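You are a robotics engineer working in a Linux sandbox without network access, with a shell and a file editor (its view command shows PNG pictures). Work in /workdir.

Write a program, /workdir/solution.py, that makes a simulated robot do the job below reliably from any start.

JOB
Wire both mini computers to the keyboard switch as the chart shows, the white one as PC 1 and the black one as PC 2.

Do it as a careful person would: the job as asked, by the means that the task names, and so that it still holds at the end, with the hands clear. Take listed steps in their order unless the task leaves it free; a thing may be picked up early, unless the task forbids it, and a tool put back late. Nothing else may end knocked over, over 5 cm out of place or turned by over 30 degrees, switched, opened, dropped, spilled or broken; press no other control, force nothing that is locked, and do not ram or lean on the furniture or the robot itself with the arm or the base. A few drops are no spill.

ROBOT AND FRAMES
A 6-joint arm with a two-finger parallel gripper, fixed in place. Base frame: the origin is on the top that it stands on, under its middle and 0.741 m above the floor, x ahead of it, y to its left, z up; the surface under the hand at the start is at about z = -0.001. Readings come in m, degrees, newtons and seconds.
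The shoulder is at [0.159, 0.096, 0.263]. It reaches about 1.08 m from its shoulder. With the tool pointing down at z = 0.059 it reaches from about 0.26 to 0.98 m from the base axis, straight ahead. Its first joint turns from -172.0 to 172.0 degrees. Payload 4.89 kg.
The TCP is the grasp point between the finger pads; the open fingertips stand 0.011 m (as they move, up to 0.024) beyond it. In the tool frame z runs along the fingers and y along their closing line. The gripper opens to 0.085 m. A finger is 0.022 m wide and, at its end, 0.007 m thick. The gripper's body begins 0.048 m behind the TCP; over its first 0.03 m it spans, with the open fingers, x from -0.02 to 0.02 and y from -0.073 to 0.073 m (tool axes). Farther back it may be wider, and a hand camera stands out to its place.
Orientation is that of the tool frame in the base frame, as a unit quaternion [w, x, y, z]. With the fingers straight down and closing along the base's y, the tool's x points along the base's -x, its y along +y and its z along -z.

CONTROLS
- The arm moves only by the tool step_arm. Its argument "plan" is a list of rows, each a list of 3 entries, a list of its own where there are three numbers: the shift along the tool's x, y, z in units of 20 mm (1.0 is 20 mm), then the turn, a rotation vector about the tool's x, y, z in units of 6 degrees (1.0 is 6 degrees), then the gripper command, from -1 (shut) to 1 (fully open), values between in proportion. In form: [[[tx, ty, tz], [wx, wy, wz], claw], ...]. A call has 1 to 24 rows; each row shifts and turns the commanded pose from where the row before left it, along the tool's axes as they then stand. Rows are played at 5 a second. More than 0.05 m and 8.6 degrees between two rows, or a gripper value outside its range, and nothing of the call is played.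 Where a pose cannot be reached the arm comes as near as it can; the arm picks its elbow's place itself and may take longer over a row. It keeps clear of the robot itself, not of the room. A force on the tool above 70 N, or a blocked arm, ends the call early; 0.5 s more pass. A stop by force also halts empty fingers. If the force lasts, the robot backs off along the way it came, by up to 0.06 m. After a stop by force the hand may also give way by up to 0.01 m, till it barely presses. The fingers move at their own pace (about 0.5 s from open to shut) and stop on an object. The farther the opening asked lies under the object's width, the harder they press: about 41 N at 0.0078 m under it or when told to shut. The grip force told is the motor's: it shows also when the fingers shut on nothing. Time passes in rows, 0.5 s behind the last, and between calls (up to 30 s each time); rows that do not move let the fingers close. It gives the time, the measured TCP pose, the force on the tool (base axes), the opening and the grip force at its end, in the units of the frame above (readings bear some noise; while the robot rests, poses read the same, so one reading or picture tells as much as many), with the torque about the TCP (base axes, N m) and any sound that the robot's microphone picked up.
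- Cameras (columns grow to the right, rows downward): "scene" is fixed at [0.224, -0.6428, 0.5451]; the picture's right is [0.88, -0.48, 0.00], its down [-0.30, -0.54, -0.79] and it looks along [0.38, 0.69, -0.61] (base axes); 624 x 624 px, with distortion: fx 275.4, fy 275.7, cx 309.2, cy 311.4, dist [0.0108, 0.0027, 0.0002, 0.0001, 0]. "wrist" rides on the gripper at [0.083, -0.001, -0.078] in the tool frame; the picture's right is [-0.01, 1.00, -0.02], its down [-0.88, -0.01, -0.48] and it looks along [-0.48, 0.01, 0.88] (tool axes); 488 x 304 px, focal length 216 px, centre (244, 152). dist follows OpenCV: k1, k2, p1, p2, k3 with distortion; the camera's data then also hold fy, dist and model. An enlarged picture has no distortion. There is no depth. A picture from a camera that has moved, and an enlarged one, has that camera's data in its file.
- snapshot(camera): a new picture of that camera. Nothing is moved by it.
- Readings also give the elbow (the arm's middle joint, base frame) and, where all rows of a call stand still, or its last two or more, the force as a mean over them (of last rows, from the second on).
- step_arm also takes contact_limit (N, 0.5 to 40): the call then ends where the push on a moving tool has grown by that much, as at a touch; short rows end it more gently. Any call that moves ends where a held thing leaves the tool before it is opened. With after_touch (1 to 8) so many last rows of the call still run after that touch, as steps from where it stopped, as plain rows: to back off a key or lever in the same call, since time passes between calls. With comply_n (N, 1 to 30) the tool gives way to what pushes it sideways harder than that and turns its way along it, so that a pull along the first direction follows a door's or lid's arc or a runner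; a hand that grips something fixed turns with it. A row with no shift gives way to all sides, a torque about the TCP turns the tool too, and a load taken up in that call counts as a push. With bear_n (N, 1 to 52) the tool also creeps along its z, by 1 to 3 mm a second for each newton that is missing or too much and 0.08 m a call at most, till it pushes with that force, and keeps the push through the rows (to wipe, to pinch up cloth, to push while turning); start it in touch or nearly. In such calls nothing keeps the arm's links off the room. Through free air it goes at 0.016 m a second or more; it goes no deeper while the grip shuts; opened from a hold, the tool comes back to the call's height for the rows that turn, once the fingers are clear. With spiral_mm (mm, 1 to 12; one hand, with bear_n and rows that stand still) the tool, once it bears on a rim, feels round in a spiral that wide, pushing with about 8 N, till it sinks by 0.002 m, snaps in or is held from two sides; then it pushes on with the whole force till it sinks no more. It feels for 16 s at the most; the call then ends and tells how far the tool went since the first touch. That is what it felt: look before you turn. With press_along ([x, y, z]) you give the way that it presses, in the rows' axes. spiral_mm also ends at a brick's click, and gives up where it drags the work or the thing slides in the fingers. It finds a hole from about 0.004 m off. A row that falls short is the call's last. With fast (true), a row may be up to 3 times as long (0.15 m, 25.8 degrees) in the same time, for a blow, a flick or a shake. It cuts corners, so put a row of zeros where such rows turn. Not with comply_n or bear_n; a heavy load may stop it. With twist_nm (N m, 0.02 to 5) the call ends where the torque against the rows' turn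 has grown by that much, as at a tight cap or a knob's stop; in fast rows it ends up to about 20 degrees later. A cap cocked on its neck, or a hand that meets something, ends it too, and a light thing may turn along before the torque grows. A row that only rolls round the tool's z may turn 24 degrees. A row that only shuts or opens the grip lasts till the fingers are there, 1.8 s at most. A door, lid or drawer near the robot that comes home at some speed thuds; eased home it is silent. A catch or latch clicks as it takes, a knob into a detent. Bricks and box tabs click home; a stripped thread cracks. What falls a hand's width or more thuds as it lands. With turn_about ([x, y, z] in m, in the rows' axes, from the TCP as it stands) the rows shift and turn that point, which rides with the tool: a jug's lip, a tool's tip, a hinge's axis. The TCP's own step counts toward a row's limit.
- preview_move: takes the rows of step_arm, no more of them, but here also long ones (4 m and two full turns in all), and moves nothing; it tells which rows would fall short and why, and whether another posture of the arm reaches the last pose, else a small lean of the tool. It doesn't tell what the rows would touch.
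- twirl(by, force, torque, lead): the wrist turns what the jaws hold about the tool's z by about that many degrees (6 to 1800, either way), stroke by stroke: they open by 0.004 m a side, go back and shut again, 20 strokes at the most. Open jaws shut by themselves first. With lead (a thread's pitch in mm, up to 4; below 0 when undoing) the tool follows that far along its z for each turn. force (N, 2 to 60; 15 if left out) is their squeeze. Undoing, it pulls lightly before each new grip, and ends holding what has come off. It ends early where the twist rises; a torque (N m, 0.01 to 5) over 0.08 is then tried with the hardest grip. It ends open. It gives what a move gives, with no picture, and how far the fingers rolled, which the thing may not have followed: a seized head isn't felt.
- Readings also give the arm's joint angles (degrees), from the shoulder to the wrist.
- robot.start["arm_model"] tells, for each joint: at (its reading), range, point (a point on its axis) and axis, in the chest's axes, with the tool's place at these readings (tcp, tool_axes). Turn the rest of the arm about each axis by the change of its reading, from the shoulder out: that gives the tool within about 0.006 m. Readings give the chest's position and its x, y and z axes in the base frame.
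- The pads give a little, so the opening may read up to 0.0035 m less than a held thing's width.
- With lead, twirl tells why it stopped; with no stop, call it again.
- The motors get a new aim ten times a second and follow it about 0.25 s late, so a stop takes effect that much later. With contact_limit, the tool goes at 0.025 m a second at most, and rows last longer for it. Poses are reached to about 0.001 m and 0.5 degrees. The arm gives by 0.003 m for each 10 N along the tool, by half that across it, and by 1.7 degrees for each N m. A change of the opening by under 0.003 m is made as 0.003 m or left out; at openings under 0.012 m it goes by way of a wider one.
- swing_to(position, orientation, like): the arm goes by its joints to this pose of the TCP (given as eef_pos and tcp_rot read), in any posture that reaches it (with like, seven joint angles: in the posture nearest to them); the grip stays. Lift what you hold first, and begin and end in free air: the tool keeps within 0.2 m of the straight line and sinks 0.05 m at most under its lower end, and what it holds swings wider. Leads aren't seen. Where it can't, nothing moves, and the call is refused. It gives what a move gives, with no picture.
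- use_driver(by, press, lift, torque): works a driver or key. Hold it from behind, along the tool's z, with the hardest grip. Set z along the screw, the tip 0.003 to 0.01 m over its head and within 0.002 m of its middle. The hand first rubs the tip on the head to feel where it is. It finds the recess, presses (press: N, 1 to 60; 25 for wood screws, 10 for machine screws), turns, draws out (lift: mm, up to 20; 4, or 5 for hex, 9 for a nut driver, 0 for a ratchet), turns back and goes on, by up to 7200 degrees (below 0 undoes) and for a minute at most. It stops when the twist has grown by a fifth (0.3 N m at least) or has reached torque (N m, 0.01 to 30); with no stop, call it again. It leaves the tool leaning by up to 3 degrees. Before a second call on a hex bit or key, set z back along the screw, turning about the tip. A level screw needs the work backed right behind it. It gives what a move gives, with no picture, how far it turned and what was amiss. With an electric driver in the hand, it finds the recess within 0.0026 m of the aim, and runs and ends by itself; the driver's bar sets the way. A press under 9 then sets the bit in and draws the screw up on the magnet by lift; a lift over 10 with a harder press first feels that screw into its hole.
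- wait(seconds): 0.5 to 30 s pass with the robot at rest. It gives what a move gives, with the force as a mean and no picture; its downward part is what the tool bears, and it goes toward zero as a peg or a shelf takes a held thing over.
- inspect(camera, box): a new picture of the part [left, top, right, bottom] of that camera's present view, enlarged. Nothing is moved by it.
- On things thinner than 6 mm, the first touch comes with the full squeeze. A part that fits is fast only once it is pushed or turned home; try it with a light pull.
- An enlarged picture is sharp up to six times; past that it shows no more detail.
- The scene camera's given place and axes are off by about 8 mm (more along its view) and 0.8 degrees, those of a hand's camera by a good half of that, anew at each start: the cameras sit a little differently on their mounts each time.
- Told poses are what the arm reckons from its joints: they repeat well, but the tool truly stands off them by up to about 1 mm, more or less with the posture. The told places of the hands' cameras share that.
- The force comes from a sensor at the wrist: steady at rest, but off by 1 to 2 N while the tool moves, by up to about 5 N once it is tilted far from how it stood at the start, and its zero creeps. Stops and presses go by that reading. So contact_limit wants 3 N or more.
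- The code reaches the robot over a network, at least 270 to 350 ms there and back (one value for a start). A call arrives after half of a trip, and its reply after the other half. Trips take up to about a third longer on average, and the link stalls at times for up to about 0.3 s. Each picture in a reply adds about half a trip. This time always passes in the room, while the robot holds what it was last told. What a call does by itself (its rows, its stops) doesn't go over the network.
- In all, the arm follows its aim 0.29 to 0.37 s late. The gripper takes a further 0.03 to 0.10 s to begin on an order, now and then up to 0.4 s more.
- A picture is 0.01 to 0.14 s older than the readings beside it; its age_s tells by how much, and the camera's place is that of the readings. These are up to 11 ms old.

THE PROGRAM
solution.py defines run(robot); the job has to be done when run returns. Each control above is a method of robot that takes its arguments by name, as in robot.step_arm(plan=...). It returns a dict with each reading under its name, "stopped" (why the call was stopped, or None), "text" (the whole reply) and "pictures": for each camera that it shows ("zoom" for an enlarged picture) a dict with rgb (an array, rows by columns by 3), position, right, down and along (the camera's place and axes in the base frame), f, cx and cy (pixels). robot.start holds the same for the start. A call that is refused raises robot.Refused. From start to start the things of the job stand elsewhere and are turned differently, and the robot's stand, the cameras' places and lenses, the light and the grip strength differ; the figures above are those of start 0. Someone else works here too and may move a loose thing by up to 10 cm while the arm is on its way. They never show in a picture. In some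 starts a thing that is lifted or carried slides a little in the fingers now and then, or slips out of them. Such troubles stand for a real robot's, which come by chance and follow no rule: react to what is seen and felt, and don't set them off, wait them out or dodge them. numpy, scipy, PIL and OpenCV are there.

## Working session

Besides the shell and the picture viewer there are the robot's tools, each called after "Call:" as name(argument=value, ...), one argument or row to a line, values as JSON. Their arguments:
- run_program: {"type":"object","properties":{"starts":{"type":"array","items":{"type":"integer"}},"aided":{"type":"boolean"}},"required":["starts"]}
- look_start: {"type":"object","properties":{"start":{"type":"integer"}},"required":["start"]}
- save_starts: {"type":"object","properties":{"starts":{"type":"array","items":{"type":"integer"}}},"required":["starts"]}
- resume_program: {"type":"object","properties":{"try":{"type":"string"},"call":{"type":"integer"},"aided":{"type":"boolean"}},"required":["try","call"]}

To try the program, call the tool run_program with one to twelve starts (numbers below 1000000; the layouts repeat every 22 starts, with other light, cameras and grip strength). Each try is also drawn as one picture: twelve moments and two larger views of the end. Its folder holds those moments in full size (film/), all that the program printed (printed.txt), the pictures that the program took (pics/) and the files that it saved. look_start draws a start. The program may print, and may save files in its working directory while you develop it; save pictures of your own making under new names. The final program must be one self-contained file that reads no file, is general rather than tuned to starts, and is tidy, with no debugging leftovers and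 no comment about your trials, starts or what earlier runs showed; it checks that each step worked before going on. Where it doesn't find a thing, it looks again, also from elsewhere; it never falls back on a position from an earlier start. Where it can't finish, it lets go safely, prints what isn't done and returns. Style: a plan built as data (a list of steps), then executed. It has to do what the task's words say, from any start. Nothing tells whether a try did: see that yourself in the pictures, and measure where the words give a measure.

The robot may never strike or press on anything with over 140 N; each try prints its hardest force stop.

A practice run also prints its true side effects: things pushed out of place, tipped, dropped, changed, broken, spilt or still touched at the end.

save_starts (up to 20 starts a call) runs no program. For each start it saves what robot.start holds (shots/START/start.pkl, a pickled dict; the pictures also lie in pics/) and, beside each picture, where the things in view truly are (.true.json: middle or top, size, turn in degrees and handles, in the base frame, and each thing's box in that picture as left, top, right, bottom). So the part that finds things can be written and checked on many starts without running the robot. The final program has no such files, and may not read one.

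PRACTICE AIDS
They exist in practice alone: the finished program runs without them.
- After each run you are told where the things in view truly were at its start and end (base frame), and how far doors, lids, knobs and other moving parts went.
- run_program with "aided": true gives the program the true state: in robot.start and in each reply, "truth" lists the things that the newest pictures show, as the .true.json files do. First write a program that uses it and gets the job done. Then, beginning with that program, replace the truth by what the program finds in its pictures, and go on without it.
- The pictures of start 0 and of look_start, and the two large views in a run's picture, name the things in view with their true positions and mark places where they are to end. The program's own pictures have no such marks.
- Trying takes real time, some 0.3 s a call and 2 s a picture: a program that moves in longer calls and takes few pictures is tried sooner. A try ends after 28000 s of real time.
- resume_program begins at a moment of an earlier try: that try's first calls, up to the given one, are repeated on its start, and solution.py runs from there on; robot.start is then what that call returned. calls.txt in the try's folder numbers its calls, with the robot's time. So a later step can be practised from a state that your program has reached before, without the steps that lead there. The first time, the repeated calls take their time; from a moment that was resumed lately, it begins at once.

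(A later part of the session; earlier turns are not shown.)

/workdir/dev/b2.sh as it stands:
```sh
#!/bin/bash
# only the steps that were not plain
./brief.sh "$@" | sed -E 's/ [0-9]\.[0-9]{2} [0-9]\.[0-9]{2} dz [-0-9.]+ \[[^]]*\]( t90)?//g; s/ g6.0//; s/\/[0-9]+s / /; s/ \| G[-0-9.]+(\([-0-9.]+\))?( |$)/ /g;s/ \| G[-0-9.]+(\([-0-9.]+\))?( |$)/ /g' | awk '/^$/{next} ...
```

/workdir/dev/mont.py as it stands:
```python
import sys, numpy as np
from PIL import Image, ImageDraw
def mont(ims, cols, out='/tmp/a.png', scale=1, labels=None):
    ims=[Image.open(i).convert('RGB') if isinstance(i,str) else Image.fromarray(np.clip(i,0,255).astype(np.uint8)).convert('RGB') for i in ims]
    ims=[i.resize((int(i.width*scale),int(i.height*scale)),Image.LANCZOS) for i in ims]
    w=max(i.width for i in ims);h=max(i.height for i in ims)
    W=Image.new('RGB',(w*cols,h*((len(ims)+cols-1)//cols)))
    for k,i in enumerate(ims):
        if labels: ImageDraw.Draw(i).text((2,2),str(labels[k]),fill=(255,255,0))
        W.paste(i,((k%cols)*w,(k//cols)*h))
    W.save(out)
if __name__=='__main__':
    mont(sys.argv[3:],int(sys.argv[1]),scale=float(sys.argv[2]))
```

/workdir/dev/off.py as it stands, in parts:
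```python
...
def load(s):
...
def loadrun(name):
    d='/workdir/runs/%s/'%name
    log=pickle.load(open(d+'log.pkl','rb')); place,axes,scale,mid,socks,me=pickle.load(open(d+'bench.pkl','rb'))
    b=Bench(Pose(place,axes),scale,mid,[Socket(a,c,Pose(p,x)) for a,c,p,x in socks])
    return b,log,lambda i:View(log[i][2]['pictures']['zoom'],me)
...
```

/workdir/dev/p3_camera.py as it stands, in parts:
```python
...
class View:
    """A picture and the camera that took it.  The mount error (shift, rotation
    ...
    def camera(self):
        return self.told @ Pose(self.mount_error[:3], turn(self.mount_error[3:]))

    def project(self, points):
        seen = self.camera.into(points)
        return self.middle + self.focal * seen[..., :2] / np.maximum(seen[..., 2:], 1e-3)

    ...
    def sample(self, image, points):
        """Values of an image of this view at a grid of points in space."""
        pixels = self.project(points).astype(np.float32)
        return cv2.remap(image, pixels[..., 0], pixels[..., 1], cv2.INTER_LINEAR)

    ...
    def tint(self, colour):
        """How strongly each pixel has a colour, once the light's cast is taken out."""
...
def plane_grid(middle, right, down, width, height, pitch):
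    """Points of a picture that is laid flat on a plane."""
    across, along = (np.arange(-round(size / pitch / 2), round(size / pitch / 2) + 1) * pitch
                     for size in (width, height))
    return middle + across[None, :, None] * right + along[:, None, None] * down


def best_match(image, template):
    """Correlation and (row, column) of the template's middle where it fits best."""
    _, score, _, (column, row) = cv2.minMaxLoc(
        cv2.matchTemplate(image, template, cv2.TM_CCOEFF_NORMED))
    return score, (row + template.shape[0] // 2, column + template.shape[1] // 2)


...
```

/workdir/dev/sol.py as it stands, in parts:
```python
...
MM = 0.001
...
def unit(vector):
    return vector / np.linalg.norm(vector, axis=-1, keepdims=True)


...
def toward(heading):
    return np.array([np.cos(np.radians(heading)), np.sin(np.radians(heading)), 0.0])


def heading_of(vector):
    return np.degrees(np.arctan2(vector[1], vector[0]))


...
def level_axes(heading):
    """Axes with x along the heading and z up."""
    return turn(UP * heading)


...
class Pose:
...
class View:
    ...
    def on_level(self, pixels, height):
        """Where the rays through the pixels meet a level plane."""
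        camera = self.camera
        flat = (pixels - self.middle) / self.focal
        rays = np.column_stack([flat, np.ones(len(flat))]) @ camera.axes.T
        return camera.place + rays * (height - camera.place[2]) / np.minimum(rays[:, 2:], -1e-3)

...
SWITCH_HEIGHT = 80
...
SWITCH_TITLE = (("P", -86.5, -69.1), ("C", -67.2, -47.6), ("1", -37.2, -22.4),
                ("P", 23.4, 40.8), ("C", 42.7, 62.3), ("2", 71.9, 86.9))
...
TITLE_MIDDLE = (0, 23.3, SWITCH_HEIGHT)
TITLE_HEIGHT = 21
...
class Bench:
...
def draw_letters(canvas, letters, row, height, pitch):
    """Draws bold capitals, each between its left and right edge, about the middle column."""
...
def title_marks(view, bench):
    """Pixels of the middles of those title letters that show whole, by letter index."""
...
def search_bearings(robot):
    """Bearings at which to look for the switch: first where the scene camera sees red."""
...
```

```bash
cd /workdir/dev; W=520 ./b2.sh 028_start{22,24,25,26,27,28,30,31}
```

```text
# 028_start22
65 video white: C71[-0.187 -0.076] -40 L28 h0.16 h0.34 P0.8/8*@-0.2,-0.2 <100 heard: pop> h0.05 h0.39 P-0.1/8*@0.,0.2 G0.1(0.1)
L12/10* L12/8* L12/7* L12/6* L12/7* 317 video PC 1: C323[-0.134 -0.17] -21 <323 free up 0 [-0.134 -0.17 -0.134 -0.17]> <331 aside [-0.073 -0.073]> C347[-0.074 -0.07] -3 t89 L12 h0.27t89 h-0.36t89 P0.2/9*@0.,-0. G-0.2(-0.8)
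379 USB white: C385[-0.134 -0.031] 12 L36 h-0.19 h0.40t92 P-0.5/4*@0.,-0.4 G0.3(-0.3) | G0.1(-0.2) | G0.6(-0.2) <440 END 8>

# 028_start24
L28/9* 104 video white: C110[-0.28 -0.16] -24 <110 free up 0.075 [-0.311 -0.225 -0.29 -0.265]> C136[-0.285 -0.194] -2 L40 h0.16 h-0.12 P-0.4/19*@-0.2,-0.2 G0.9(-0.5)
L36/11* L12/12* L12/13* L12/21* 320 USB PC 2: C326[0.199 -0.061] 2 L12 h0.40 h1.15t93 <337 aside [0.194 -0.078]> <342 !! the plug slid in the fingers>
L12/12* 389 video black: C395[0.124 -0.008] 23 L28 h-0.13 h0.51t94 P-1.0/24*@0.,-0.4 G0.3(-1.1) | G-0.(-0.6) | G0.5(-0.1) <451 END 8>

# 028_start25
83 video white: C89[-0.293 -0.11] 34 L36 h0.17 h0.01 P1.9/56@0.,2.4 h-0.32t85 G-3.2(-3.3) P-0.4/35* G0.2(-0.3)
L36/15* L12/24* L12/13* L12/24* L12/13* L12/29* 378 USB black: C384[0.299 -0.006] -25 <384 free up 0.026 [0.288 -0.03 0.277 -0.053]> <393 aside [0.287 -0.102]> C409[0.294 -0.073] -32 L12 h0.41 h0.18 P-1.4/17*@-0.,0.1 G1.(0.4) | G-1.(-1.6) | G1.1(0.4) <464 END 8>

# 028_start26
L12/26* 104 video white: C110[-0.212 -0.181] 36 L36 h0.07 h0.33 h-0.29 <127 aside [-0.213 -0.187]> <132 !! the plug did not go in>
L36/40* 183 video PC 1: C189[-0.121 -0.165] -38 L12 g2.5 h0.80 h0.17 h-0.13 <206 aside [-0.074 -0.077]> <211 !! the plug did not go in>
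L36/25* 259 video PC 1: C265[-0.113 -0.098] -43 t85 L12 h0.63t86 h-0.46 h0.31 <282 aside [-0.089 -0.076]> <287 !! the plug did not go in>
296 video PC 1: C302[-0.089 -0.069] -13 L12 h0.35 h-0.01 P2.5/55@0.,-3.3 h0.50t98 G-3.(-3.2) P-1.3/39* G1.(0.8)
L50/21* 399 video PC 2: C405[0.028 -0.092] -37 L12 h0.50 h0.16 h-0.48 <422 aside [0.015 -0.076]> <427 !! the plug did not go in>
436 video PC 2: C442[0.015 -0.071] -2 L12 h0.42 h-0.07 h0.09 <459 aside [0.015 -0.076]> <464 !! the plug did not go in>
473 video PC 2: C479[0.015 -0.07] -1 L12 h0.68 h-0.10 h0.04 <496 aside [0.015 -0.077]> <501 !! the plug did not go in>
L12/43* L12/18* 589 USB PC 2: <595 missed > <606 free up 0.042 [0.2 -0.068 0.146 -0.122]> <609 free up 0.058 [0.195 -0.084 0.135 -0.134]> <612 free up 0.074 [0.19 -0.098 0.135 -0.129]> <615 free up 0.09 [0.184 -0.113 0.124 -0.141]> <618 free up 0.17 [0.182 -0.192 0.379 -0.172]> C644[0.252 -0.054] 45 <644 free up 0.026 [0.27 -0.073 0.288 -0.091]> <653 aside [0.164 -0.099]> <669 missed > <674 !! the plug could not be brought into the open>
683 USB PC 2: <689 !! the plug cannot be freed>
698 USB PC 2: <704 free up 0.042 [0.2 -0.06 0.162 -0.103]> <707 free up 0.058 [0.198 -0.076 0.155 -0.117]> <710 free up 0.074 [0.194 -0.092 0.145 -0.13]> <713 !! the plug cannot be freed>
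722 USB PC 2: <728 free up 0.042 [0.2 -0.06 0.162 -0.103]> <731 free up 0.058 [0.198 -0.076 0.155 -0.117]> <734 free up 0.074 [0.195 -0.092 0.146 -0.131]> <737 !! the plug cannot be freed>
746 USB PC 2: <752 free up 0.042 [0.2 -0.06 0.162 -0.103]> <755 free up 0.058 [0.197 -0.076 0.153 -0.117]> <758 free up 0.074 [0.193 -0.092 0.144 -0.13]> <761 free up 0.09 [0.189 -0.107 0.134 -0.143]> <764 !! the plug cannot be freed>
773 USB PC 2: <779 free up 0.042 [0.2 -0.06 0.162 -0.103]> <782 free up 0.058 [0.198 -0.076 0.155 -0.117]> <785 free up 0.074 [0.195 -0.092 0.146 -0.131]> <788 !! the plug cannot be freed> | G0.6(0.7) | G0.?0.0(0.) G0.?0.0(0.) <813 !! the socket is empty> 
832 USB PC 2: <838 free up 0.042 [0.2 -0.06 0.162 -0.103]> <841 free up 0.058 [0.198 -0.076 0.155 -0.117]> <844 free up 0.074 [0.195 -0.092 0.146 -0.131]> <847 !! the plug cannot be freed>
856 USB PC 2: <862 free up 0.042 [0.2 -0.06 0.162 -0.103]> <865 free up 0.058 [0.198 -0.076 0.155 -0.117]> <868 free up 0.074 [0.194 -0.092 0.145 -0.13]> <871 free up 0.09 [0.19 -0.107 0.135 -0.143]> <874 !! the plug cannot be freed>
883 USB PC 2: <889 free up 0.042 [0.2 -0.06 0.162 -0.103]> <892 free up 0.058 [0.198 -0.076 0.155 -0.117]> <895 free up 0.074 [0.194 -0.092 0.145 -0.13]> <898 free up 0.09 [0.19 -0.107 0.135 -0.143]>

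# 028_start27
L12/10* 105 USB PC 1: C111[0.004 -0.076] 87 L12 h1.30 h-0.31 h0.00 <128 aside [0.014 -0.077]> <133 !! the plug did not go in>
L12/10* L12/8* 218 USB PC 2: C224[0.142 -0.073] 15 L12 h0.39 h0.19 h-0.07 <241 aside [0.136 -0.077]> <246 !! the plug did not go in>
L12/12* L12/13* 330 video white: C336[-0.274 -0.082] -25 <336 free up 0.092 [-0.28 -0.167 -0.284 -0.223]> C362[-0.274 -0.133] -24 L50 h0.40 h-0.06 P-0.6/11*@0.8,0.2 G0.5(-0.1)
L40/15* 431 video PC 1: <437 covered > C437[-0.196 -0.066] 13 <437 free up 0.044 [-0.185 -0.104 -0.135 -0.107]> <440 free up 0.06 [-0.182 -0.119 -0.123 -0.117]> <443 free up 0.14 [-0.178 -0.198 -0.117 -0.216]> C469[-0.182 -0.088] 20 L12 g4.0 h0.97? h0.86?t89 <480 aside [-0.136 -0.076]> <485 !! the plug slid in the fingers>
494 video PC 1: C500[-0.135 -0.069] 0 L12 h0.42 h0.23 P-0.7/15*@0.7,-0.3 G0.3(-1.) | G0.4(-0.1) | G0.6(-0.2) <554 END 8>

# 028_start28
65 video white: C71[-0.249 -0.072] 47 L50 h1.05 h0.15 h-0.38 <88 aside [-0.229 -0.086]> <93 !! the plug did not go in>
L12/10* L50/10* 180 video PC 2: C186[0.088 -0.066] -106 t76 <186 free up 0 [0.088 -0.066 0.088 -0.066]> <194 aside [0.016 -0.068]> C211[0.016 -0.07] -4 t84 L12 h0.42t84 h-0.06t91 P-0.5/11*@-0.6,-0.3 G0.9(-0.)
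L12/10* L36/9* L32/11* L12/10* 397 video black: C403[0.125 -0.079] -23 L12 h0.35 h-0.51 P-0.0/11*@-0.4,-0. G0.8(-0.2) | G0.5(0.2) | G0.5(0.4) <458 END 8>

# 028_start30
L12/18* L12/17* L12/18* L36/10* L12/23* L36/14* 300 video black: C306[0.104 -0.025] 16 L12 h0.00? h0.50 P-0.9/22*@-0.2,0.1 G0.7(-1.1)
339 USB PC 2: <345 covered > C345[0.192 -0.105] -21 <345 !! the plug cannot be freed>
354 USB PC 2: <360 covered > C360[0.192 -0.105] -21 <360 !! the plug cannot be freed>
369 USB PC 2: <375 covered > C375[0.192 -0.105] -21 <375 !! the plug cannot be freed>
384 USB PC 2: <390 covered > C390[0.195 -0.097] -20 <390 free up 0.075 [0.195 -0.175 0.244 -0.233]> C416[0.203 -0.163] 23 L12 g4.0 h0.66 h0.40 P-1.4/17*@-0.6,0.9 G0.4(-0.1) | G0.8(0.1) | G0.6(-0.4) <471 END 8>

# 028_start31
L12/9* L12/10* L12/11* L18/9* L12/9* 255 video PC 1: C261[-0.23 -0.02] 41 <261 free up 0.027 [-0.212 -0.041 -0.194 -0.062]> <270 aside [-0.179 -0.104]> C286[-0.18 -0.07] 3 L12 h0.05 h0.27 P-0.5/12*@-0.1,-0.1 G0.6(0.2)
L36/9* 357 USB white: C363[-0.11 -0.095] 11 L36 h1.57t91 h-0.10t91 P0.2/9*@-0.2,-0.1 G0.5(-0.) | G0.7(-0.2) | G0.2(0.2) <418 END 8>
```

```bash
cd /workdir/dev; cat p4_devices.py; cat ../runs/028_start29/out.txt
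```

```text
# ----------------------------------------------------------------- devices
# Nominal measures in mm, from the foot of the middle of a device's front; their
# scale is measured.  The bench frame lies there for the switch: x along the
# fronts, y into the sockets.  A device is named by its side: -1, 0 or 1.

SOCKET_HEIGHT = 40
SWITCH_HEIGHT = 80
PORT_PAIRS = ((-1, -24, 24), (0, -78, -32), (0, 32, 78), (1, -24, 24))
SWITCH_CASE = ((-104, 0, 0), (104, 98, SWITCH_HEIGHT))
COMPUTER_CASE = ((-61, 0, 0), (61, 118, 72))
COMPUTER_SEARCH = (0.235, 0.3, 0.17)
HOLES = {"red": (15.15, 5.6), "blue": (13.2, 5.6)}
RIM = 0.67
SWITCH_TITLE = (("P", -86.5, -69.1), ("C", -67.2, -47.6), ("1", -37.2, -22.4),
                ("P", 23.4, 40.8), ("C", 42.7, 62.3), ("2", 71.9, 86.9))
TITLE_MIDDLES = np.array([(x, y, SWITCH_HEIGHT) for x, y in (
    (-78.9, 25.4), (-58.3, 23.5), (-30.1, 22.3), (30.6, 25.4), (51.2, 23.5), (79.4, 22.9))])
TITLE_MIDDLE = (0, 23.3, SWITCH_HEIGHT)
TITLE_HEIGHT = 21
LABELS = {"red": (("V", -16.3, -9.2), ("I", -8.5, -6.9), ("D", -5.6, 0.9), ("E", 2.1, 8.0),
                  ("O", 8.8, 16.3)),
          "blue": (("U", -11.1, -4.5), ("S", -3.5, 3.1), ("B", 4.3, 11.2))}
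LABEL_HEIGHT = 7.7
LABEL_ABOVE_SOCKET = 14.2
TITLE_VIEWS = ((0, 0, 0, 0.26, 12), (0, -55, 22, 0.24, 17), (0, 55, 22, 0.24, 17),
               (0, 0, -10, 0.17, 24))
BASELINE_VIEWS = ((-130, 0, 8, 0.2, 22), (130, 0, 8, 0.2, 22))
SWITCH_VIEWS = ((30, 50, 0.23), (0, 62, 0.25), (-25, 48, 0.23))
COMPUTER_VIEWS = ((25, 50, 0.22), (0, 58, 0.23), (0, 25, 0.2))
SPARE_VIEWS = ((15, 40, 0.2), (-20, 45, 0.22), (40, 55, 0.25))


@dataclass(eq=False)
class Socket:
    device: str
    colour: str
    pose: Pose

    def __str__(self):
        return f"the {'video' if self.colour == 'red' else 'USB'} socket of {self.device}"


@dataclass
class Bench:
    frame: Pose
    scale: float
    middles: dict = field(default_factory=lambda: {s: s * COMPUTER_SEARCH[0] for s in (-1, 0, 1)})
    sockets: list = field(default_factory=list)

    def at(self, nominal, side=0):
        return self.frame.out(np.asarray(nominal) * self.scale * MM + (self.middles[side], 0, 0))

    @property
    def inward(self):
        return self.frame.heading + 90

    @property
    def table(self):
        return self.frame.place[2]

    def cases(self):
        return [self.frame.into(self.at(COMPUTER_CASE if side else SWITCH_CASE, side))
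                for side in self.middles]

    def obstacles(self):
        """The cases, the table, and the room behind them that chart and wall may take."""
        boxes = self.cases() + [((-2, -2, -1), (2, 2, 0)), ((-2, 0.32, 0), (2, 1, 2)),
                                ((-0.3, 0.1, 0), (0.3, 0.4, 0.1)),
                                ((-0.3, 0.14, 0), (0.3, 0.4, 0.2)),
                                ((-0.3, 0.19, 0), (0.3, 0.4, 0.29))]
        return {index: (self.frame, *box) for index, box in enumerate(boxes)}

    def fit(self, nominal, measured):
        """Takes the level frame and the scale that suit measured points of the switch."""
        model, seen = ((points[:, 0] + 1j * points[:, 1]) for points in (nominal * MM, measured))
        model = model - model.mean()
        factor = np.vdot(model, seen - seen.mean()) / np.vdot(model, model)
        axes = level_axes(np.angle(factor, deg=True))
        self.scale = abs(factor)
        self.frame = Pose(measured.mean(0) - axes @ nominal.mean(0) * self.scale * MM, axes)


def draw_letters(canvas, letters, row, height, pitch):
    """Draws bold capitals, each between its left and right edge, about the middle column."""
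    for letter, left, right in letters:
        glyph = np.zeros((140, 140), np.uint8)
        cv2.putText(glyph, letter, (20, 115), cv2.FONT_HERSHEY_SIMPLEX, 4, 255, 20)
        x, y, wide, high = cv2.boundingRect(glyph)
        first, last = (round(canvas.shape[1] / 2 + edge / pitch) for edge in (left, right))
        top, bottom = (round(row + 0.5 + side * height / pitch / 2) for side in (-1, 1))
        canvas[top:bottom, first:last] = cv2.resize(
            glyph[y:y + high, x:x + wide], (last - first, bottom - top),
            interpolation=cv2.INTER_AREA) / 255


def find_title(view):
    """A rough bench from the orange 'PC 1 | PC 2' on the switch's top, or None."""
    pitch = 2
    title = np.zeros((111, 111), np.float32)
    draw_letters(title, SWITCH_TITLE, 55, TITLE_HEIGHT, pitch)
    title[45:66, 55] = 0.7
    title = cv2.GaussianBlur(title, (0, 0), 1.0)
    under = np.append(view.camera.place[:2], SWITCH_HEIGHT * MM)
    grid = plane_grid(under, toward(0), toward(-90), 1.1, 1.1, pitch * MM)
    orange = view.sample(np.clip(view.tint("orange") - 0.05, 0, 0.15), grid)
    orange[::2, ::2] += 0.004
    found = []
    for heading, scale in itertools.product(range(0, 360, 4), (0.88, 0.94, 1.0, 1.06)):
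        pattern = cv2.warpAffine(title, cv2.getRotationMatrix2D((55, 55), heading, scale), (111, 111))
        found.append((*best_match(orange, pattern), heading, scale))
    score, cell, heading, scale = max(found)
    if score < 0.55:
        return None
    axes = level_axes(heading)
    return Bench(Pose(grid[cell] - axes @ TITLE_MIDDLE * scale * MM, axes), scale)


def title_marks(view, bench):
    """Pixels of the middles of those title letters that show whole, by letter index."""
    pitch = 0.25
    right, inward, _ = bench.frame.axes.T
    grid = plane_grid(bench.at(TITLE_MIDDLE), right, -inward, 0.25, 0.1, pitch * bench.scale * MM)
    orange = view.sample(view.tint("orange"), grid)
    title = np.zeros((111, 741), np.float32)
    draw_letters(title, SWITCH_TITLE, 55, TITLE_HEIGHT, pitch)
    score, cell = best_match(cv2.GaussianBlur(np.clip(orange, 0, None), (0, 0), 5),
                             cv2.GaussianBlur(title, (0, 0), 5))
    if score < 0.45:
        return {}
    peak = cv2.dilate(cv2.GaussianBlur(orange, (0, 0), 2), np.ones((25, 25), np.uint8))
    count, _, stats, middles = cv2.connectedComponentsWithStats(
        np.uint8(orange > np.maximum(0.45 * peak, 0.04)))
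    expected = bench.at(TITLE_MIDDLES) + grid[cell] - bench.at(TITLE_MIDDLE)
    marks = {}
    for blob in range(1, count):
        wide, high = stats[blob, 2:4] * pitch
        place = grid[0, 0] + (right * middles[blob, 0] - inward * middles[blob, 1]) * pitch * bench.scale * MM
        misses = np.linalg.norm(expected - place, axis=1)
        _, left, right_edge = SWITCH_TITLE[misses.argmin()]
        if misses.min() < 8 * MM and abs(high - TITLE_HEIGHT) < 3 and abs(wide - right_edge + left) < 3:
            marks[int(misses.argmin())] = view.project(place)
    return marks


def label_patterns(letters, width, pitch):
    """Pictures of a label, each with whether the case is lighter than the lettering."""
    label = np.zeros((round(5 / pitch) * 2 + 1, round(width / pitch / 2) * 2 + 1), np.float32)
    draw_letters(label, letters, len(label) // 2, LABEL_HEIGHT, pitch)
    label = cv2.GaussianBlur(label, (0, 0), 1.2)
    return (label, False), (-label, True)


def find_computer(view, bench, side):
    """How far along the fronts a computer's pair of labels shows, or None."""
    pitch, size = 0.5, bench.scale * MM
    letters = [(letter, left + middle, right + middle)
               for colour, middle in zip(LABELS, PORT_PAIRS[0][1:])
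               for letter, left, right in LABELS[colour]]
    grid = plane_grid(bench.at((0, 0, SOCKET_HEIGHT + LABEL_ABOVE_SOCKET), side),
                      bench.frame.axes[:, 0], -UP, 170 * size, 36 * size, pitch * size)
    image = view.sample(view.grey(), grid)
    score, cell = max(best_match(image, label) for label, _ in label_patterns(letters, 86, pitch))
    return bench.frame.into(grid[cell])[0] if score > 0.5 else None


def soft_box(x, y, width, height, blur):
    return ((special.erf((x + width / 2) / blur) - special.erf((x - width / 2) / blur))
            * (special.erf((y + height / 2) / blur) - special.erf((y - height / 2) / blur)) / 4)


def read_socket(view, bench, place):
    """Finds a socket near a place by its label and rim.

    Returns its pixel, the colour of lead that the label asks for and whether the
    case is lighter than the lettering; None if it does not show."""
    pitch, size = 0.25, bench.scale * MM
    right, grey = bench.frame.axes[:, 0], view.grey()
    above = UP * LABEL_ABOVE_SOCKET * size
    grid = plane_grid(place + above, right, -UP, 54 * size, 28 * size, pitch * size)
    image = view.sample(grey, grid)
    score, cell, colour, light = max((*best_match(image, label), colour, light) for colour in LABELS
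                                     for label, light in label_patterns(LABELS[colour], 36, pitch))
    middle = grid[cell] - above
    grid = plane_grid(middle, right, -UP, 21 * size, 11 * size, 0.15 * size)
    if score < 0.55 or not view.shows(grid).all():
        return None
    values = view.sample(grey, grid).ravel()
    x, y = (((grid - middle) @ axis).ravel() / size for axis in (right, UP))
    width, height = HOLES[colour]

    def misfit(guess):
        across, upward, blur = x - guess[0], y - guess[1], guess[2]
        parts = np.column_stack([np.ones_like(x), x, y, soft_box(across, upward, width, height, blur),
                                 soft_box(across, upward, width + 2 * RIM, height + 2 * RIM, blur)])
        return parts @ np.linalg.lstsq(parts, values, rcond=None)[0] - values

    fit = optimize.least_squares(misfit, [0, 0, 0.4], bounds=([-2, -2, 0.1], [2, 2, 1.2]))
    if fit.fun.var() > 0.5 * values.var() or np.abs(fit.x[:2]).max() > 1.2:
        return None
    return view.project(middle + (fit.x[0] * right + fit.x[1] * UP) * size), colour, light


def adjust(camera, sightings, guesses):
    """Solves for the hand camera's mount error and the sighted points together.

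    A sighting is (view, point index, pixel, weight)."""
    by_view = {}
    for view, *rest in sightings:
        by_view.setdefault(view, []).append(rest)
    groups = [(view, *map(np.array, zip(*rows))) for view, rows in by_view.items()]

    def misfit(values):
        camera.mount_error[:] = values[:6]
        points = values[6:].reshape(-1, 3)
        parts = [values[:3] * 0.02, values[3:6] * 0.0002, (points - guesses).ravel() * 0.003]
        for view, indices, pixels, weights in groups:
            distances = np.linalg.norm(points[indices] - view.told.place, axis=1)
            parts.append(((view.project(points[indices]) - pixels)
                          * (weights * distances / view.focal)[:, None]).ravel())
        return np.concatenate(parts) / MM

    fit = optimize.least_squares(misfit, np.append(camera.mount_error, guesses), x_scale="jac",
                                 loss="soft_l1", f_scale=0.15, max_nfev=40)
    misfit(fit.x)
    return fit.x[6:].reshape(-1, 3)


def search_bearings(robot):
    """Bearings at which to look for the switch: first where the scene camera sees red."""
    view = View(robot.start["pictures"]["scene"])
    pixels = np.argwhere(view.tint("red") > 0.07)[:, ::-1]
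    places = view.on_level(pixels, 0.0)
    places = places[np.linalg.norm(places, axis=1) < 0.95]
    if len(places) < 20:
        places = np.array([robot.start["eef_pos"]])
    first = heading_of(unit(places).mean(0))
    bearings = [wrap(first + change) for change in (0, -25, 25, -60, 60, -100, 100)]
    return [bearing for bearing in bearings if -80 < bearing < 150]


def find_switch(robot, arm, camera):
    arm.slide(arm.aim.shifted(UP * max(0.38 - arm.aim.place[2], 0)), 0.03)
    for bearing in search_bearings(robot):
        for swing in (90, 150):
            arm.travel(Pose(0.5 * toward(bearing - 8) + 0.38 * UP, tool_axes(bearing + swing, 10)))
            bench = find_title(camera.picture())
            if bench is not None:
                return bench
    raise Failed("the keyboard switch was not found")


class BenchSurvey:
    """Collects sightings of the title letters and the sockets, and solves for them."""

    LETTERS = len(TITLE_MIDDLES)
    NOMINAL = np.vstack([TITLE_MIDDLES, [(x, 0, SOCKET_HEIGHT) for pair in PORT_PAIRS for x in pair[1:]]])
    SIDES = np.append(np.zeros(LETTERS, int), np.repeat([pair[0] for pair in PORT_PAIRS], 2))

    def __init__(self, arm, camera, bench):
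        self.arm, self.camera, self.bench = arm, camera, bench
        self.title_views = []
        self.socket_views = []
        self.readings = {}
        self.measured = {}
        arm.obstacles.update(bench.obstacles())

    def points(self):
        return np.array([self.measured.get(index, self.bench.at(nominal, side))
                         for index, (nominal, side) in enumerate(zip(self.NOMINAL, self.SIDES))])

    def shoot_title(self):
        corners = box_corners((-105, -5, SWITCH_HEIGHT), (105, 52, SWITCH_HEIGHT))
        self.title_views.append(self.camera.picture(self.bench.at(corners)))

    def look_at_title(self, aside, swing, *viewpoint):
        self.camera.face(self.bench.at(np.add(TITLE_MIDDLE, (aside, 0, 0))),
                         self.bench.inward + swing, *viewpoint)
        self.shoot_title()

    def face_front(self, side, middle, swing, *viewpoint):
        self.camera.face(self.bench.at((middle, 0, SOCKET_HEIGHT + 12), side),
                         self.bench.inward + swing, *viewpoint)

    def shoot_front(self, side, left, right):
        return self.camera.picture(self.bench.at(box_corners((left, 0, 28), (right, 0, 66)), side))

    def look_at_ports(self, pairs, *viewpoint):
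        middle = np.mean([PORT_PAIRS[pair][1:] for pair in pairs])
        self.face_front(PORT_PAIRS[pairs[0]][0], middle, *viewpoint)
        for pair in pairs:
            side, left, right = PORT_PAIRS[pair]
            self.socket_views.append((self.shoot_front(side, left - 25, right + 25), pair))

    def look_for_computer(self, side):
        for viewpoint, distance in itertools.product(COMPUTER_VIEWS, COMPUTER_SEARCH):
            self.bench.middles[side] = side * distance
            self.face_front(side, 0, *viewpoint)
            middle = find_computer(self.shoot_front(side, -85, 85), self.bench, side)
            if middle is not None:
                self.bench.middles[side] = middle
                self.arm.obstacles.update(self.bench.obstacles())
                return
        raise Failed("a computer was not found")

    def solve(self):
        points = self.points()
        sightings = [(view, index, pixel, 0.4) for view in self.title_views
                     for index, pixel in title_marks(view, self.bench).items()]
        self.readings = {index: [] for index in range(self.LETTERS, len(points))}
        for (view, pair), port in itertools.product(self.socket_views, (0, 1)):
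            index = self.LETTERS + 2 * pair + port
            reading = read_socket(view, self.bench, points[index])
            if reading is not None:
                sightings.append((view, index, reading[0], 1.0))
                self.readings[index].append(reading[1:])
        fixed = np.bincount([sighting[1] for sighting in sightings], minlength=len(points)) >= 2
        on_switch = fixed & (self.SIDES == 0)
        if on_switch.sum() < 3:
            raise Failed("the switch's lettering could not be measured")
        points = adjust(self.camera, sightings, points)
        self.measured = {index: points[index] for index in np.flatnonzero(fixed)}
        self.bench.fit(self.NOMINAL[on_switch], points[on_switch])
        self.arm.obstacles.update(self.bench.obstacles())

    def unsure_pairs(self):
        return sorted({(index - self.LETTERS) // 2 for index, readings in self.readings.items()
                       if len(readings) < 2 or len(set(readings)) > 1})

    def run(self):
        for viewpoint in TITLE_VIEWS:
            self.look_at_title(*viewpoint)
        self.solve()
        for viewpoint in BASELINE_VIEWS:
            self.look_at_title(*viewpoint)
        for viewpoint in SWITCH_VIEWS:
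            self.look_at_ports((1, 2), *viewpoint)
            self.shoot_title()
        self.solve()
        for pair in (0, 3):
            self.look_for_computer(PORT_PAIRS[pair][0])
            for viewpoint in COMPUTER_VIEWS:
                self.look_at_ports((pair,), *viewpoint)
        self.solve()
        for viewpoint in SPARE_VIEWS:
            for pair in self.unsure_pairs():
                self.look_at_ports((pair,), *viewpoint)
                self.solve()
        self.name_sockets()

    def name_sockets(self):
        for index, readings in self.readings.items():
            if len(readings) < 2:
                raise Failed("a socket was not found")
            colour, light = max(readings, key=readings.count)
            computer = "the white computer" if light else "the black computer"
            device = {1: "PC 1", 2: "PC 2"}.get((index - self.LETTERS) // 2, computer)
            pose = Pose(self.measured[index], level_axes(self.bench.inward))
            self.bench.sockets.append(Socket(device, colour, pose))
        if len({str(socket) for socket in self.bench.sockets}) < len(self.readings):
            raise Failed("the sockets could not be told apart")
```

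```bash
cd /workdir/dev; cat > q.py <<'E'
from off import *
log=pickle.load(open('/workdir/runs/028_start29/log.pkl','rb'))
ims=[o['pictures']['zoom']['rgb'] for n,k,o in log if n=='inspect']
mont(ims,2)
for run,idx in (('028_start26',range(115,126)),('028_start26',range(410,420)),('028_start27',range(116,126)),('028_start28',range(76,86))):
    b,log,V=loadrun(run); print([(log[i][0][0],log[i][2].get('opening')) for i in idx],log[idx[1]][2]['gripper_force'])
E
python3 q.py
```

```text
[('s', 0.02), ('w', 0.02), ('i', None), ('s', 0.02), ('s', 0.0195), ('w', 0.0195), ('i', None), ('s', 0.0195), ('s', 0.0195), ('w', 0.0195), ('i', None)] 63.7
[('s', 0.02), ('w', 0.0195), ('i', None), ('s', 0.0195), ('s', 0.02), ('w', 0.02), ('i', None), ('s', 0.02), ('s', 0.02), ('w', 0.02)] 63.9
[('s', 0.0163), ('w', 0.0163), ('i', None), ('s', 0.0163), ('s', 0.0168), ('w', 0.0168), ('i', None), ('s', 0.0168), ('s', 0.0168), ('w', 0.0168)] 59.2
[('s', 0.0203), ('w', 0.0203), ('i', None), ('s', 0.0203), ('s', 0.0208), ('w', 0.0208), ('i', None), ('s', 0.0208), ('s', 0.0208), ('w', 0.0208)] 42.8
```

View /tmp/a.png

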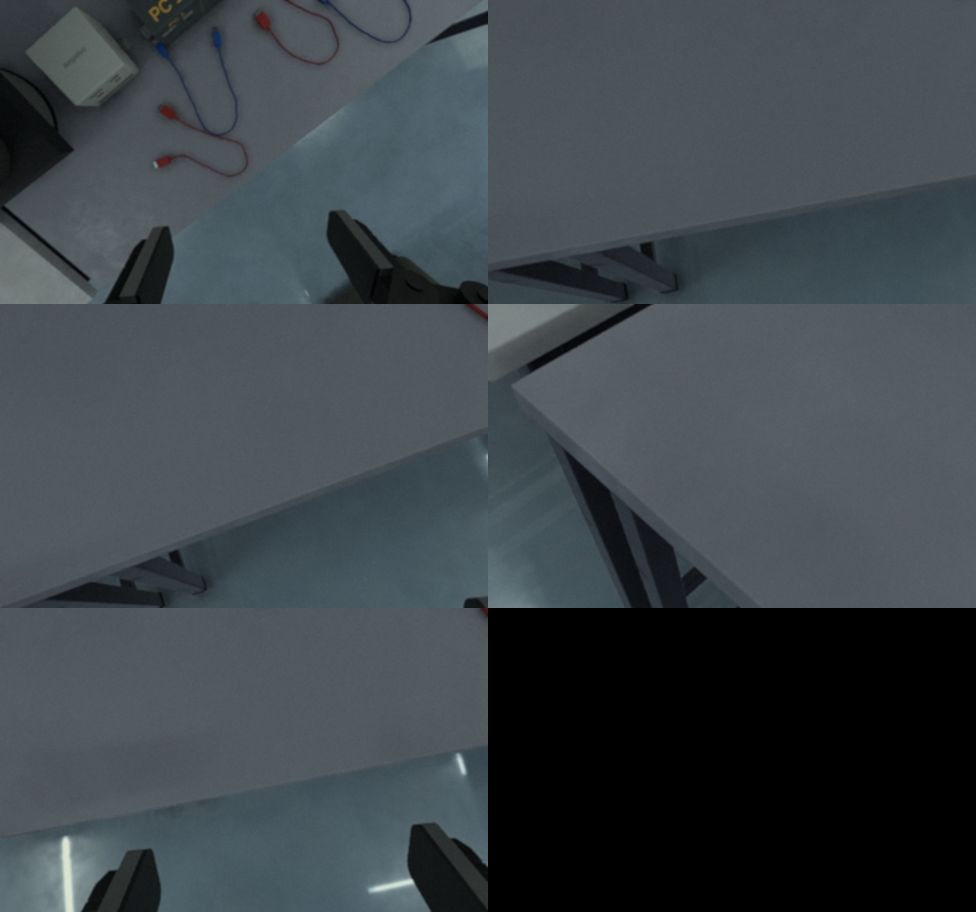

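```bash
cd /workdir/dev; sed -n 1,44p p3_camera.py; cat > q.py <<'E'
from off import *
import glob,os,sol
def ft(view):
    pitch = 2
    title = np.zeros((111, 111), np.float32)
    draw_letters(title, SWITCH_TITLE, 55, TITLE_HEIGHT, pitch)
    title[45:66, 55] = 0.7
    title = cv2.GaussianBlur(title, (0, 0), 1.0)
    under = np.append(view.camera.place[:2], SWITCH_HEIGHT * MM)
    grid = plane_grid(under, toward(0), toward(-90), 1.1, 1.1, pitch * MM)
    orange = view.sample(np.clip(view.tint("orange") - 0.05, 0, 0.15), grid)
    orange[::2, ::2] += 0.004
    found = []
    for heading, scale in itertools.product(range(0, 360, 4), (0.88, 0.94, 1.0, 1.06)):
        pattern = cv2.warpAffine(title, cv2.getRotationMatrix2D((55, 55), heading, scale), (111, 111))
        found.append((*best_match(orange, pattern), heading, scale))
    score, cell, heading, scale = max(found)
    axes = level_axes(heading)
    b=Bench(Pose(grid[cell] - axes @ TITLE_MIDDLE * scale * MM, axes), scale)
    return round(score,2),view.project(grid[cell]).round(),heading,scale,len(title_marks(view,b)),round(float(orange[cell[0]-55:cell[0]+55,cell[1]-55:cell[1]+55].max()),3)
for d in sorted(glob.glob('/workdir/runs/02[68]_start*')):
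    if not os.path.exists(d+'/log.pkl'): continue
    log=pickle.load(open(d+'/log.pkl','rb'))
    class R: start=log[0][2]
    s=''
    if os.path.exists(d+'/bench.pkl'):
        p,a=pickle.load(open(d+'/bench.pkl','rb'))[:2]; s='true %.0f d%.2f in%.0f'%(heading_of(p),np.hypot(*p[:2]),heading_of(a[:,1]))
    print(d[-2:],round(search_bearings(R)[0]),s,[ft(View(o['pictures']['zoom'])) for n,k,o in log[:30] if n=='inspect' and k['box']==[0,0,488,304] and o['pictures']['zoom']['position'][2]>0.44])
E
python3 q.py
```

```text
# ------------------------------------------------------------------ camera

SIGHT_ANGLE = 17.0


class View:
    """A picture and the camera that took it.  The mount error (shift, rotation
    vector) is shared by all views of a camera and improves with calibration."""

    def __init__(self, picture, mount_error=np.zeros(6)):
        self.rgb = np.asarray(picture["rgb"], np.float32)
        axes = np.column_stack([picture[name] for name in ("right", "down", "along")])
        self.told = Pose(np.array(picture["position"]), Rotation.from_matrix(axes).as_matrix())
        self.focal = picture["f"]
        self.middle = np.array([picture["cx"], picture["cy"]]) - 0.5
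        self.size = np.array(self.rgb.shape[1::-1])
        self.mount_error = mount_error

    @property
    def camera(self):
        return self.told @ Pose(self.mount_error[:3], turn(self.mount_error[3:]))

    def project(self, points):
        seen = self.camera.into(points)
        return self.middle + self.focal * seen[..., :2] / np.maximum(seen[..., 2:], 1e-3)

    def on_level(self, pixels, height):
        """Where the rays through the pixels meet a level plane."""
        camera = self.camera
        flat = (pixels - self.middle) / self.focal
        rays = np.column_stack([flat, np.ones(len(flat))]) @ camera.axes.T
        return camera.place + rays * (height - camera.place[2]) / np.minimum(rays[:, 2:], -1e-3)

    def shows(self, points):
        pixels = self.project(points)
        return np.all((pixels >= 0) & (pixels <= self.size - 1), axis=-1)

    def sample(self, image, points):
        """Values of an image of this view at a grid of points in space."""
        pixels = self.project(points).astype(np.float32)
        return cv2.remap(image, pixels[..., 0], pixels[..., 1], cv2.INTER_LINEAR)

    def grey(self):
        return self.rgb @ np.float32([0.3, 0.59, 0.11])
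t0 -19 true -12 d0.47 in87 [(0.91, array([222.,  25.]), 356, 0.94, 1, 0.154)]
t2 -22 true -3 d0.50 in90 [(0.75, array([209.,  12.]), 0, 0.88, 0, 0.154)]
t3 82 true 82 d0.49 in-179 [(0.91, array([252.,  92.]), 92, 0.88, 0, 0.154)]
t4 -31 true -3 d0.49 in96 [(0.24, array([217., 158.]), 284, 0.88, 0, 0.022), (0.69, array([383.,  15.]), 8, 0.94, 1, 0.154)]
t5 41 true 41 d0.50 in134 [(0.87, array([223.,  62.]), 44, 0.94, 0, 0.154)]
t6 40 true 39 d0.52 in130 [(0.92, array([259.,  39.]), 40, 0.94, 0, 0.154)]
t7 87 true 81 d0.49 in-178 [(0.93, array([240., 122.]), 92, 0.94, 0, 0.154)]
t9 85 true 82 d0.53 in-178 [(0.93, array([254., 112.]), 92, 0.94, 0, 0.154)]
22 -22 true -12 d0.47 in87 [(0.8, array([227.,  20.]), 356, 0.88, 0, 0.154)]
24 -16 true -3 d0.50 in90 [(0.92, array([225.,  18.]), 0, 0.94, 0, 0.154)]
25 -38 true 82 d0.50 in-179 [(0.49, array([197., 299.]), 320, 1.06, 0, 0.095), (0.44, array([ 30., 216.]), 56, 1.06, 0, 0.099), (0.45, array([325., 283.]), 268, 0.94, 0, 0.081), (0.47, array([ 86., 266.]), 244, 1.06, 0, 0.083), (0.43, array([211., 294.]), 344, 1.06, 0, 0.124), (0.38, array([151., 172.]), 188, 1.06, 0, 0.042), (0.39, array([171.,  27.]), 204, 0.94, 0, 0.04), (0.26, array([294.,  19.]), 204, 0.88, 0, 0.042), (0.43, array([164.,   6.]), 64, 0.88, 0, 0.154), (0.92, array([354.,  43.]), 92, 0.88, 0, 0.154)]
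26 7 true -3 d0.49 in95 [(0.9, array([239., 114.]), 4, 0.94, 0, 0.154)]
27 29 true 41 d0.50 in134 [(0.37, array([230.,   3.]), 220, 0.88, 0, 0.154), (0.92, array([334.,  60.]), 44, 0.94, 0, 0.154)]
28 38 true 39 d0.52 in130 [(0.93, array([281.,  54.]), 40, 0.94, 1, 0.154)]
29 58  [(0.6, array([140., 265.]), 116, 0.94, 0, 0.031)]
30 38 true 64 d0.49 in173 [(0.32, array([176., 136.]), 152, 0.88, 0, 0.04), (0.31, array([461.,  76.]), 196, 0.88, 0, 0.044), (0.39, array([187.,  55.]), 152, 0.88, 0, 0.045), (0.27, array([312.,  64.]), 316, 0.88, 0, 0.044), (0.9, array([259.,  47.]), 84, 1.0, 2, 0.154)]
31 78 true 82 d0.53 in-178 [(0.88, array([269.,  80.]), 92, 0.88, 0, 0.154)]
```

```bash
cd /workdir/dev; cat > q.py <<'E'
from off import *
import glob,os,sol
for d in sorted(glob.glob('/workdir/runs/02[68]_start*')+glob.glob('/workdir/runs/016_start[18]')):
    if not os.path.exists(d+'/log.pkl'): continue
    log=pickle.load(open(d+'/log.pkl','rb')); st=log[0][2]
    s=''
    if os.path.exists(d+'/bench.pkl'):
        p,a=pickle.load(open(d+'/bench.pkl','rb'))[:2]; s='true %.0f'%(heading_of(p))
    v=View(st['pictures']['scene']); c=v.on_level(v.middle[None],0)[0]
    t=v.tint('red'); px=np.argwhere(t>0.6*np.sort(t.ravel())[-20])[:,::-1]; P=v.on_level(px,0); P=P[np.linalg.norm(P,axis=1)<0.95]
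    print(d[-2:],s,'axis %.0f %.2f'%(heading_of(c),np.hypot(*c[:2])),'tcp %.0f'%heading_of(st['eef_pos']),st['eef_pos'],'cam',v.told.place.round(2),'red',len(P),len(P) and round(heading_of(unit(P).mean(0))))
E
python3 q.py
```

```text
t1 true 36 axis 54 0.86 tcp 58 [0.2474, 0.4037, 0.317] cam [ 0.22 -0.49  0.55] red 307 31
t8 true 64 axis 71 0.32 tcp 93 [-0.0264, 0.4732, 0.3739] cam [ 0.22 -0.49  0.7 ] red 67 37
t0 true -12 axis -3 0.56 tcp -25 [0.4575, -0.2175, 0.3653] cam [ 0.22 -0.64  0.55] red 366 -10
t2 true -3 axis -26 0.57 tcp -42 [0.3767, -0.3339, 0.3313] cam [ 0.4  -0.64  0.54] red 450 -14
t3 true 82 axis 89 0.53 tcp 102 [-0.1323, 0.5988, 0.2866] cam [0.39 0.5  0.54] red 1006 86
t4 true -3 axis 3 0.40 tcp -62 [0.2795, -0.5316, 0.3222] cam [ 0.4  -0.64  0.7 ] red 221 -14
t5 true 41 axis 33 0.65 tcp 61 [0.2368, 0.4299, 0.3016] cam [ 0.4  -0.49  0.7 ] red 235 47
t6 true 39 axis 71 0.79 tcp 46 [0.4212, 0.433, 0.3432] cam [ 0.4  -0.64  0.54] red 155 42
t7 true 81 axis 45 0.46 tcp 23 [0.4793, 0.2054, 0.2692] cam [0.4 0.5 0.7] red 750 98
t9 true 82 axis 44 0.57 tcp 22 [0.4768, 0.1885, 0.2664] cam [0.22 0.5  0.69] red 1181 102
22 true -12 axis -15 0.62 tcp -18 [0.5677, -0.1869, 0.3292] cam [ 0.22 -0.64  0.54] red 897 -17
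24 true -3 axis -21 0.50 tcp -36 [0.4042, -0.2898, 0.3765] cam [ 0.05 -0.64  0.7 ] red 157 -8
25 true 82 axis 24 0.33 tcp 45 [0.3236, 0.325, 0.2877] cam [ 0.4  -0.64  0.7 ] red 75 61
26 true -3 axis -44 0.63 tcp -48 [0.3614, -0.3946, 0.2829] cam [ 0.06 -0.5   0.54] red 857 22
27 true 41 axis 44 1.40 tcp -2 [0.5087, -0.0219, 0.3141] cam [ 0.22 -0.64  0.7 ] red 167 34
28 true 39 axis 48 1.50 tcp -3 [0.6448, -0.0314, 0.3287] cam [ 0.4  -0.49  0.7 ] red 238 44
29  axis 70 0.54 tcp 71 [0.2064, 0.5956, 0.3052] cam [0.4  0.65 0.54] red 690 70
30 true 64 axis 52 0.44 tcp 59 [0.29, 0.4801, 0.3415] cam [ 0.4  -0.49  0.54] red 171 38
31 true 82 axis 61 1.85 tcp 77 [0.1023, 0.4327, 0.2857] cam [ 0.4  -0.64  0.7 ] red 77 77
```

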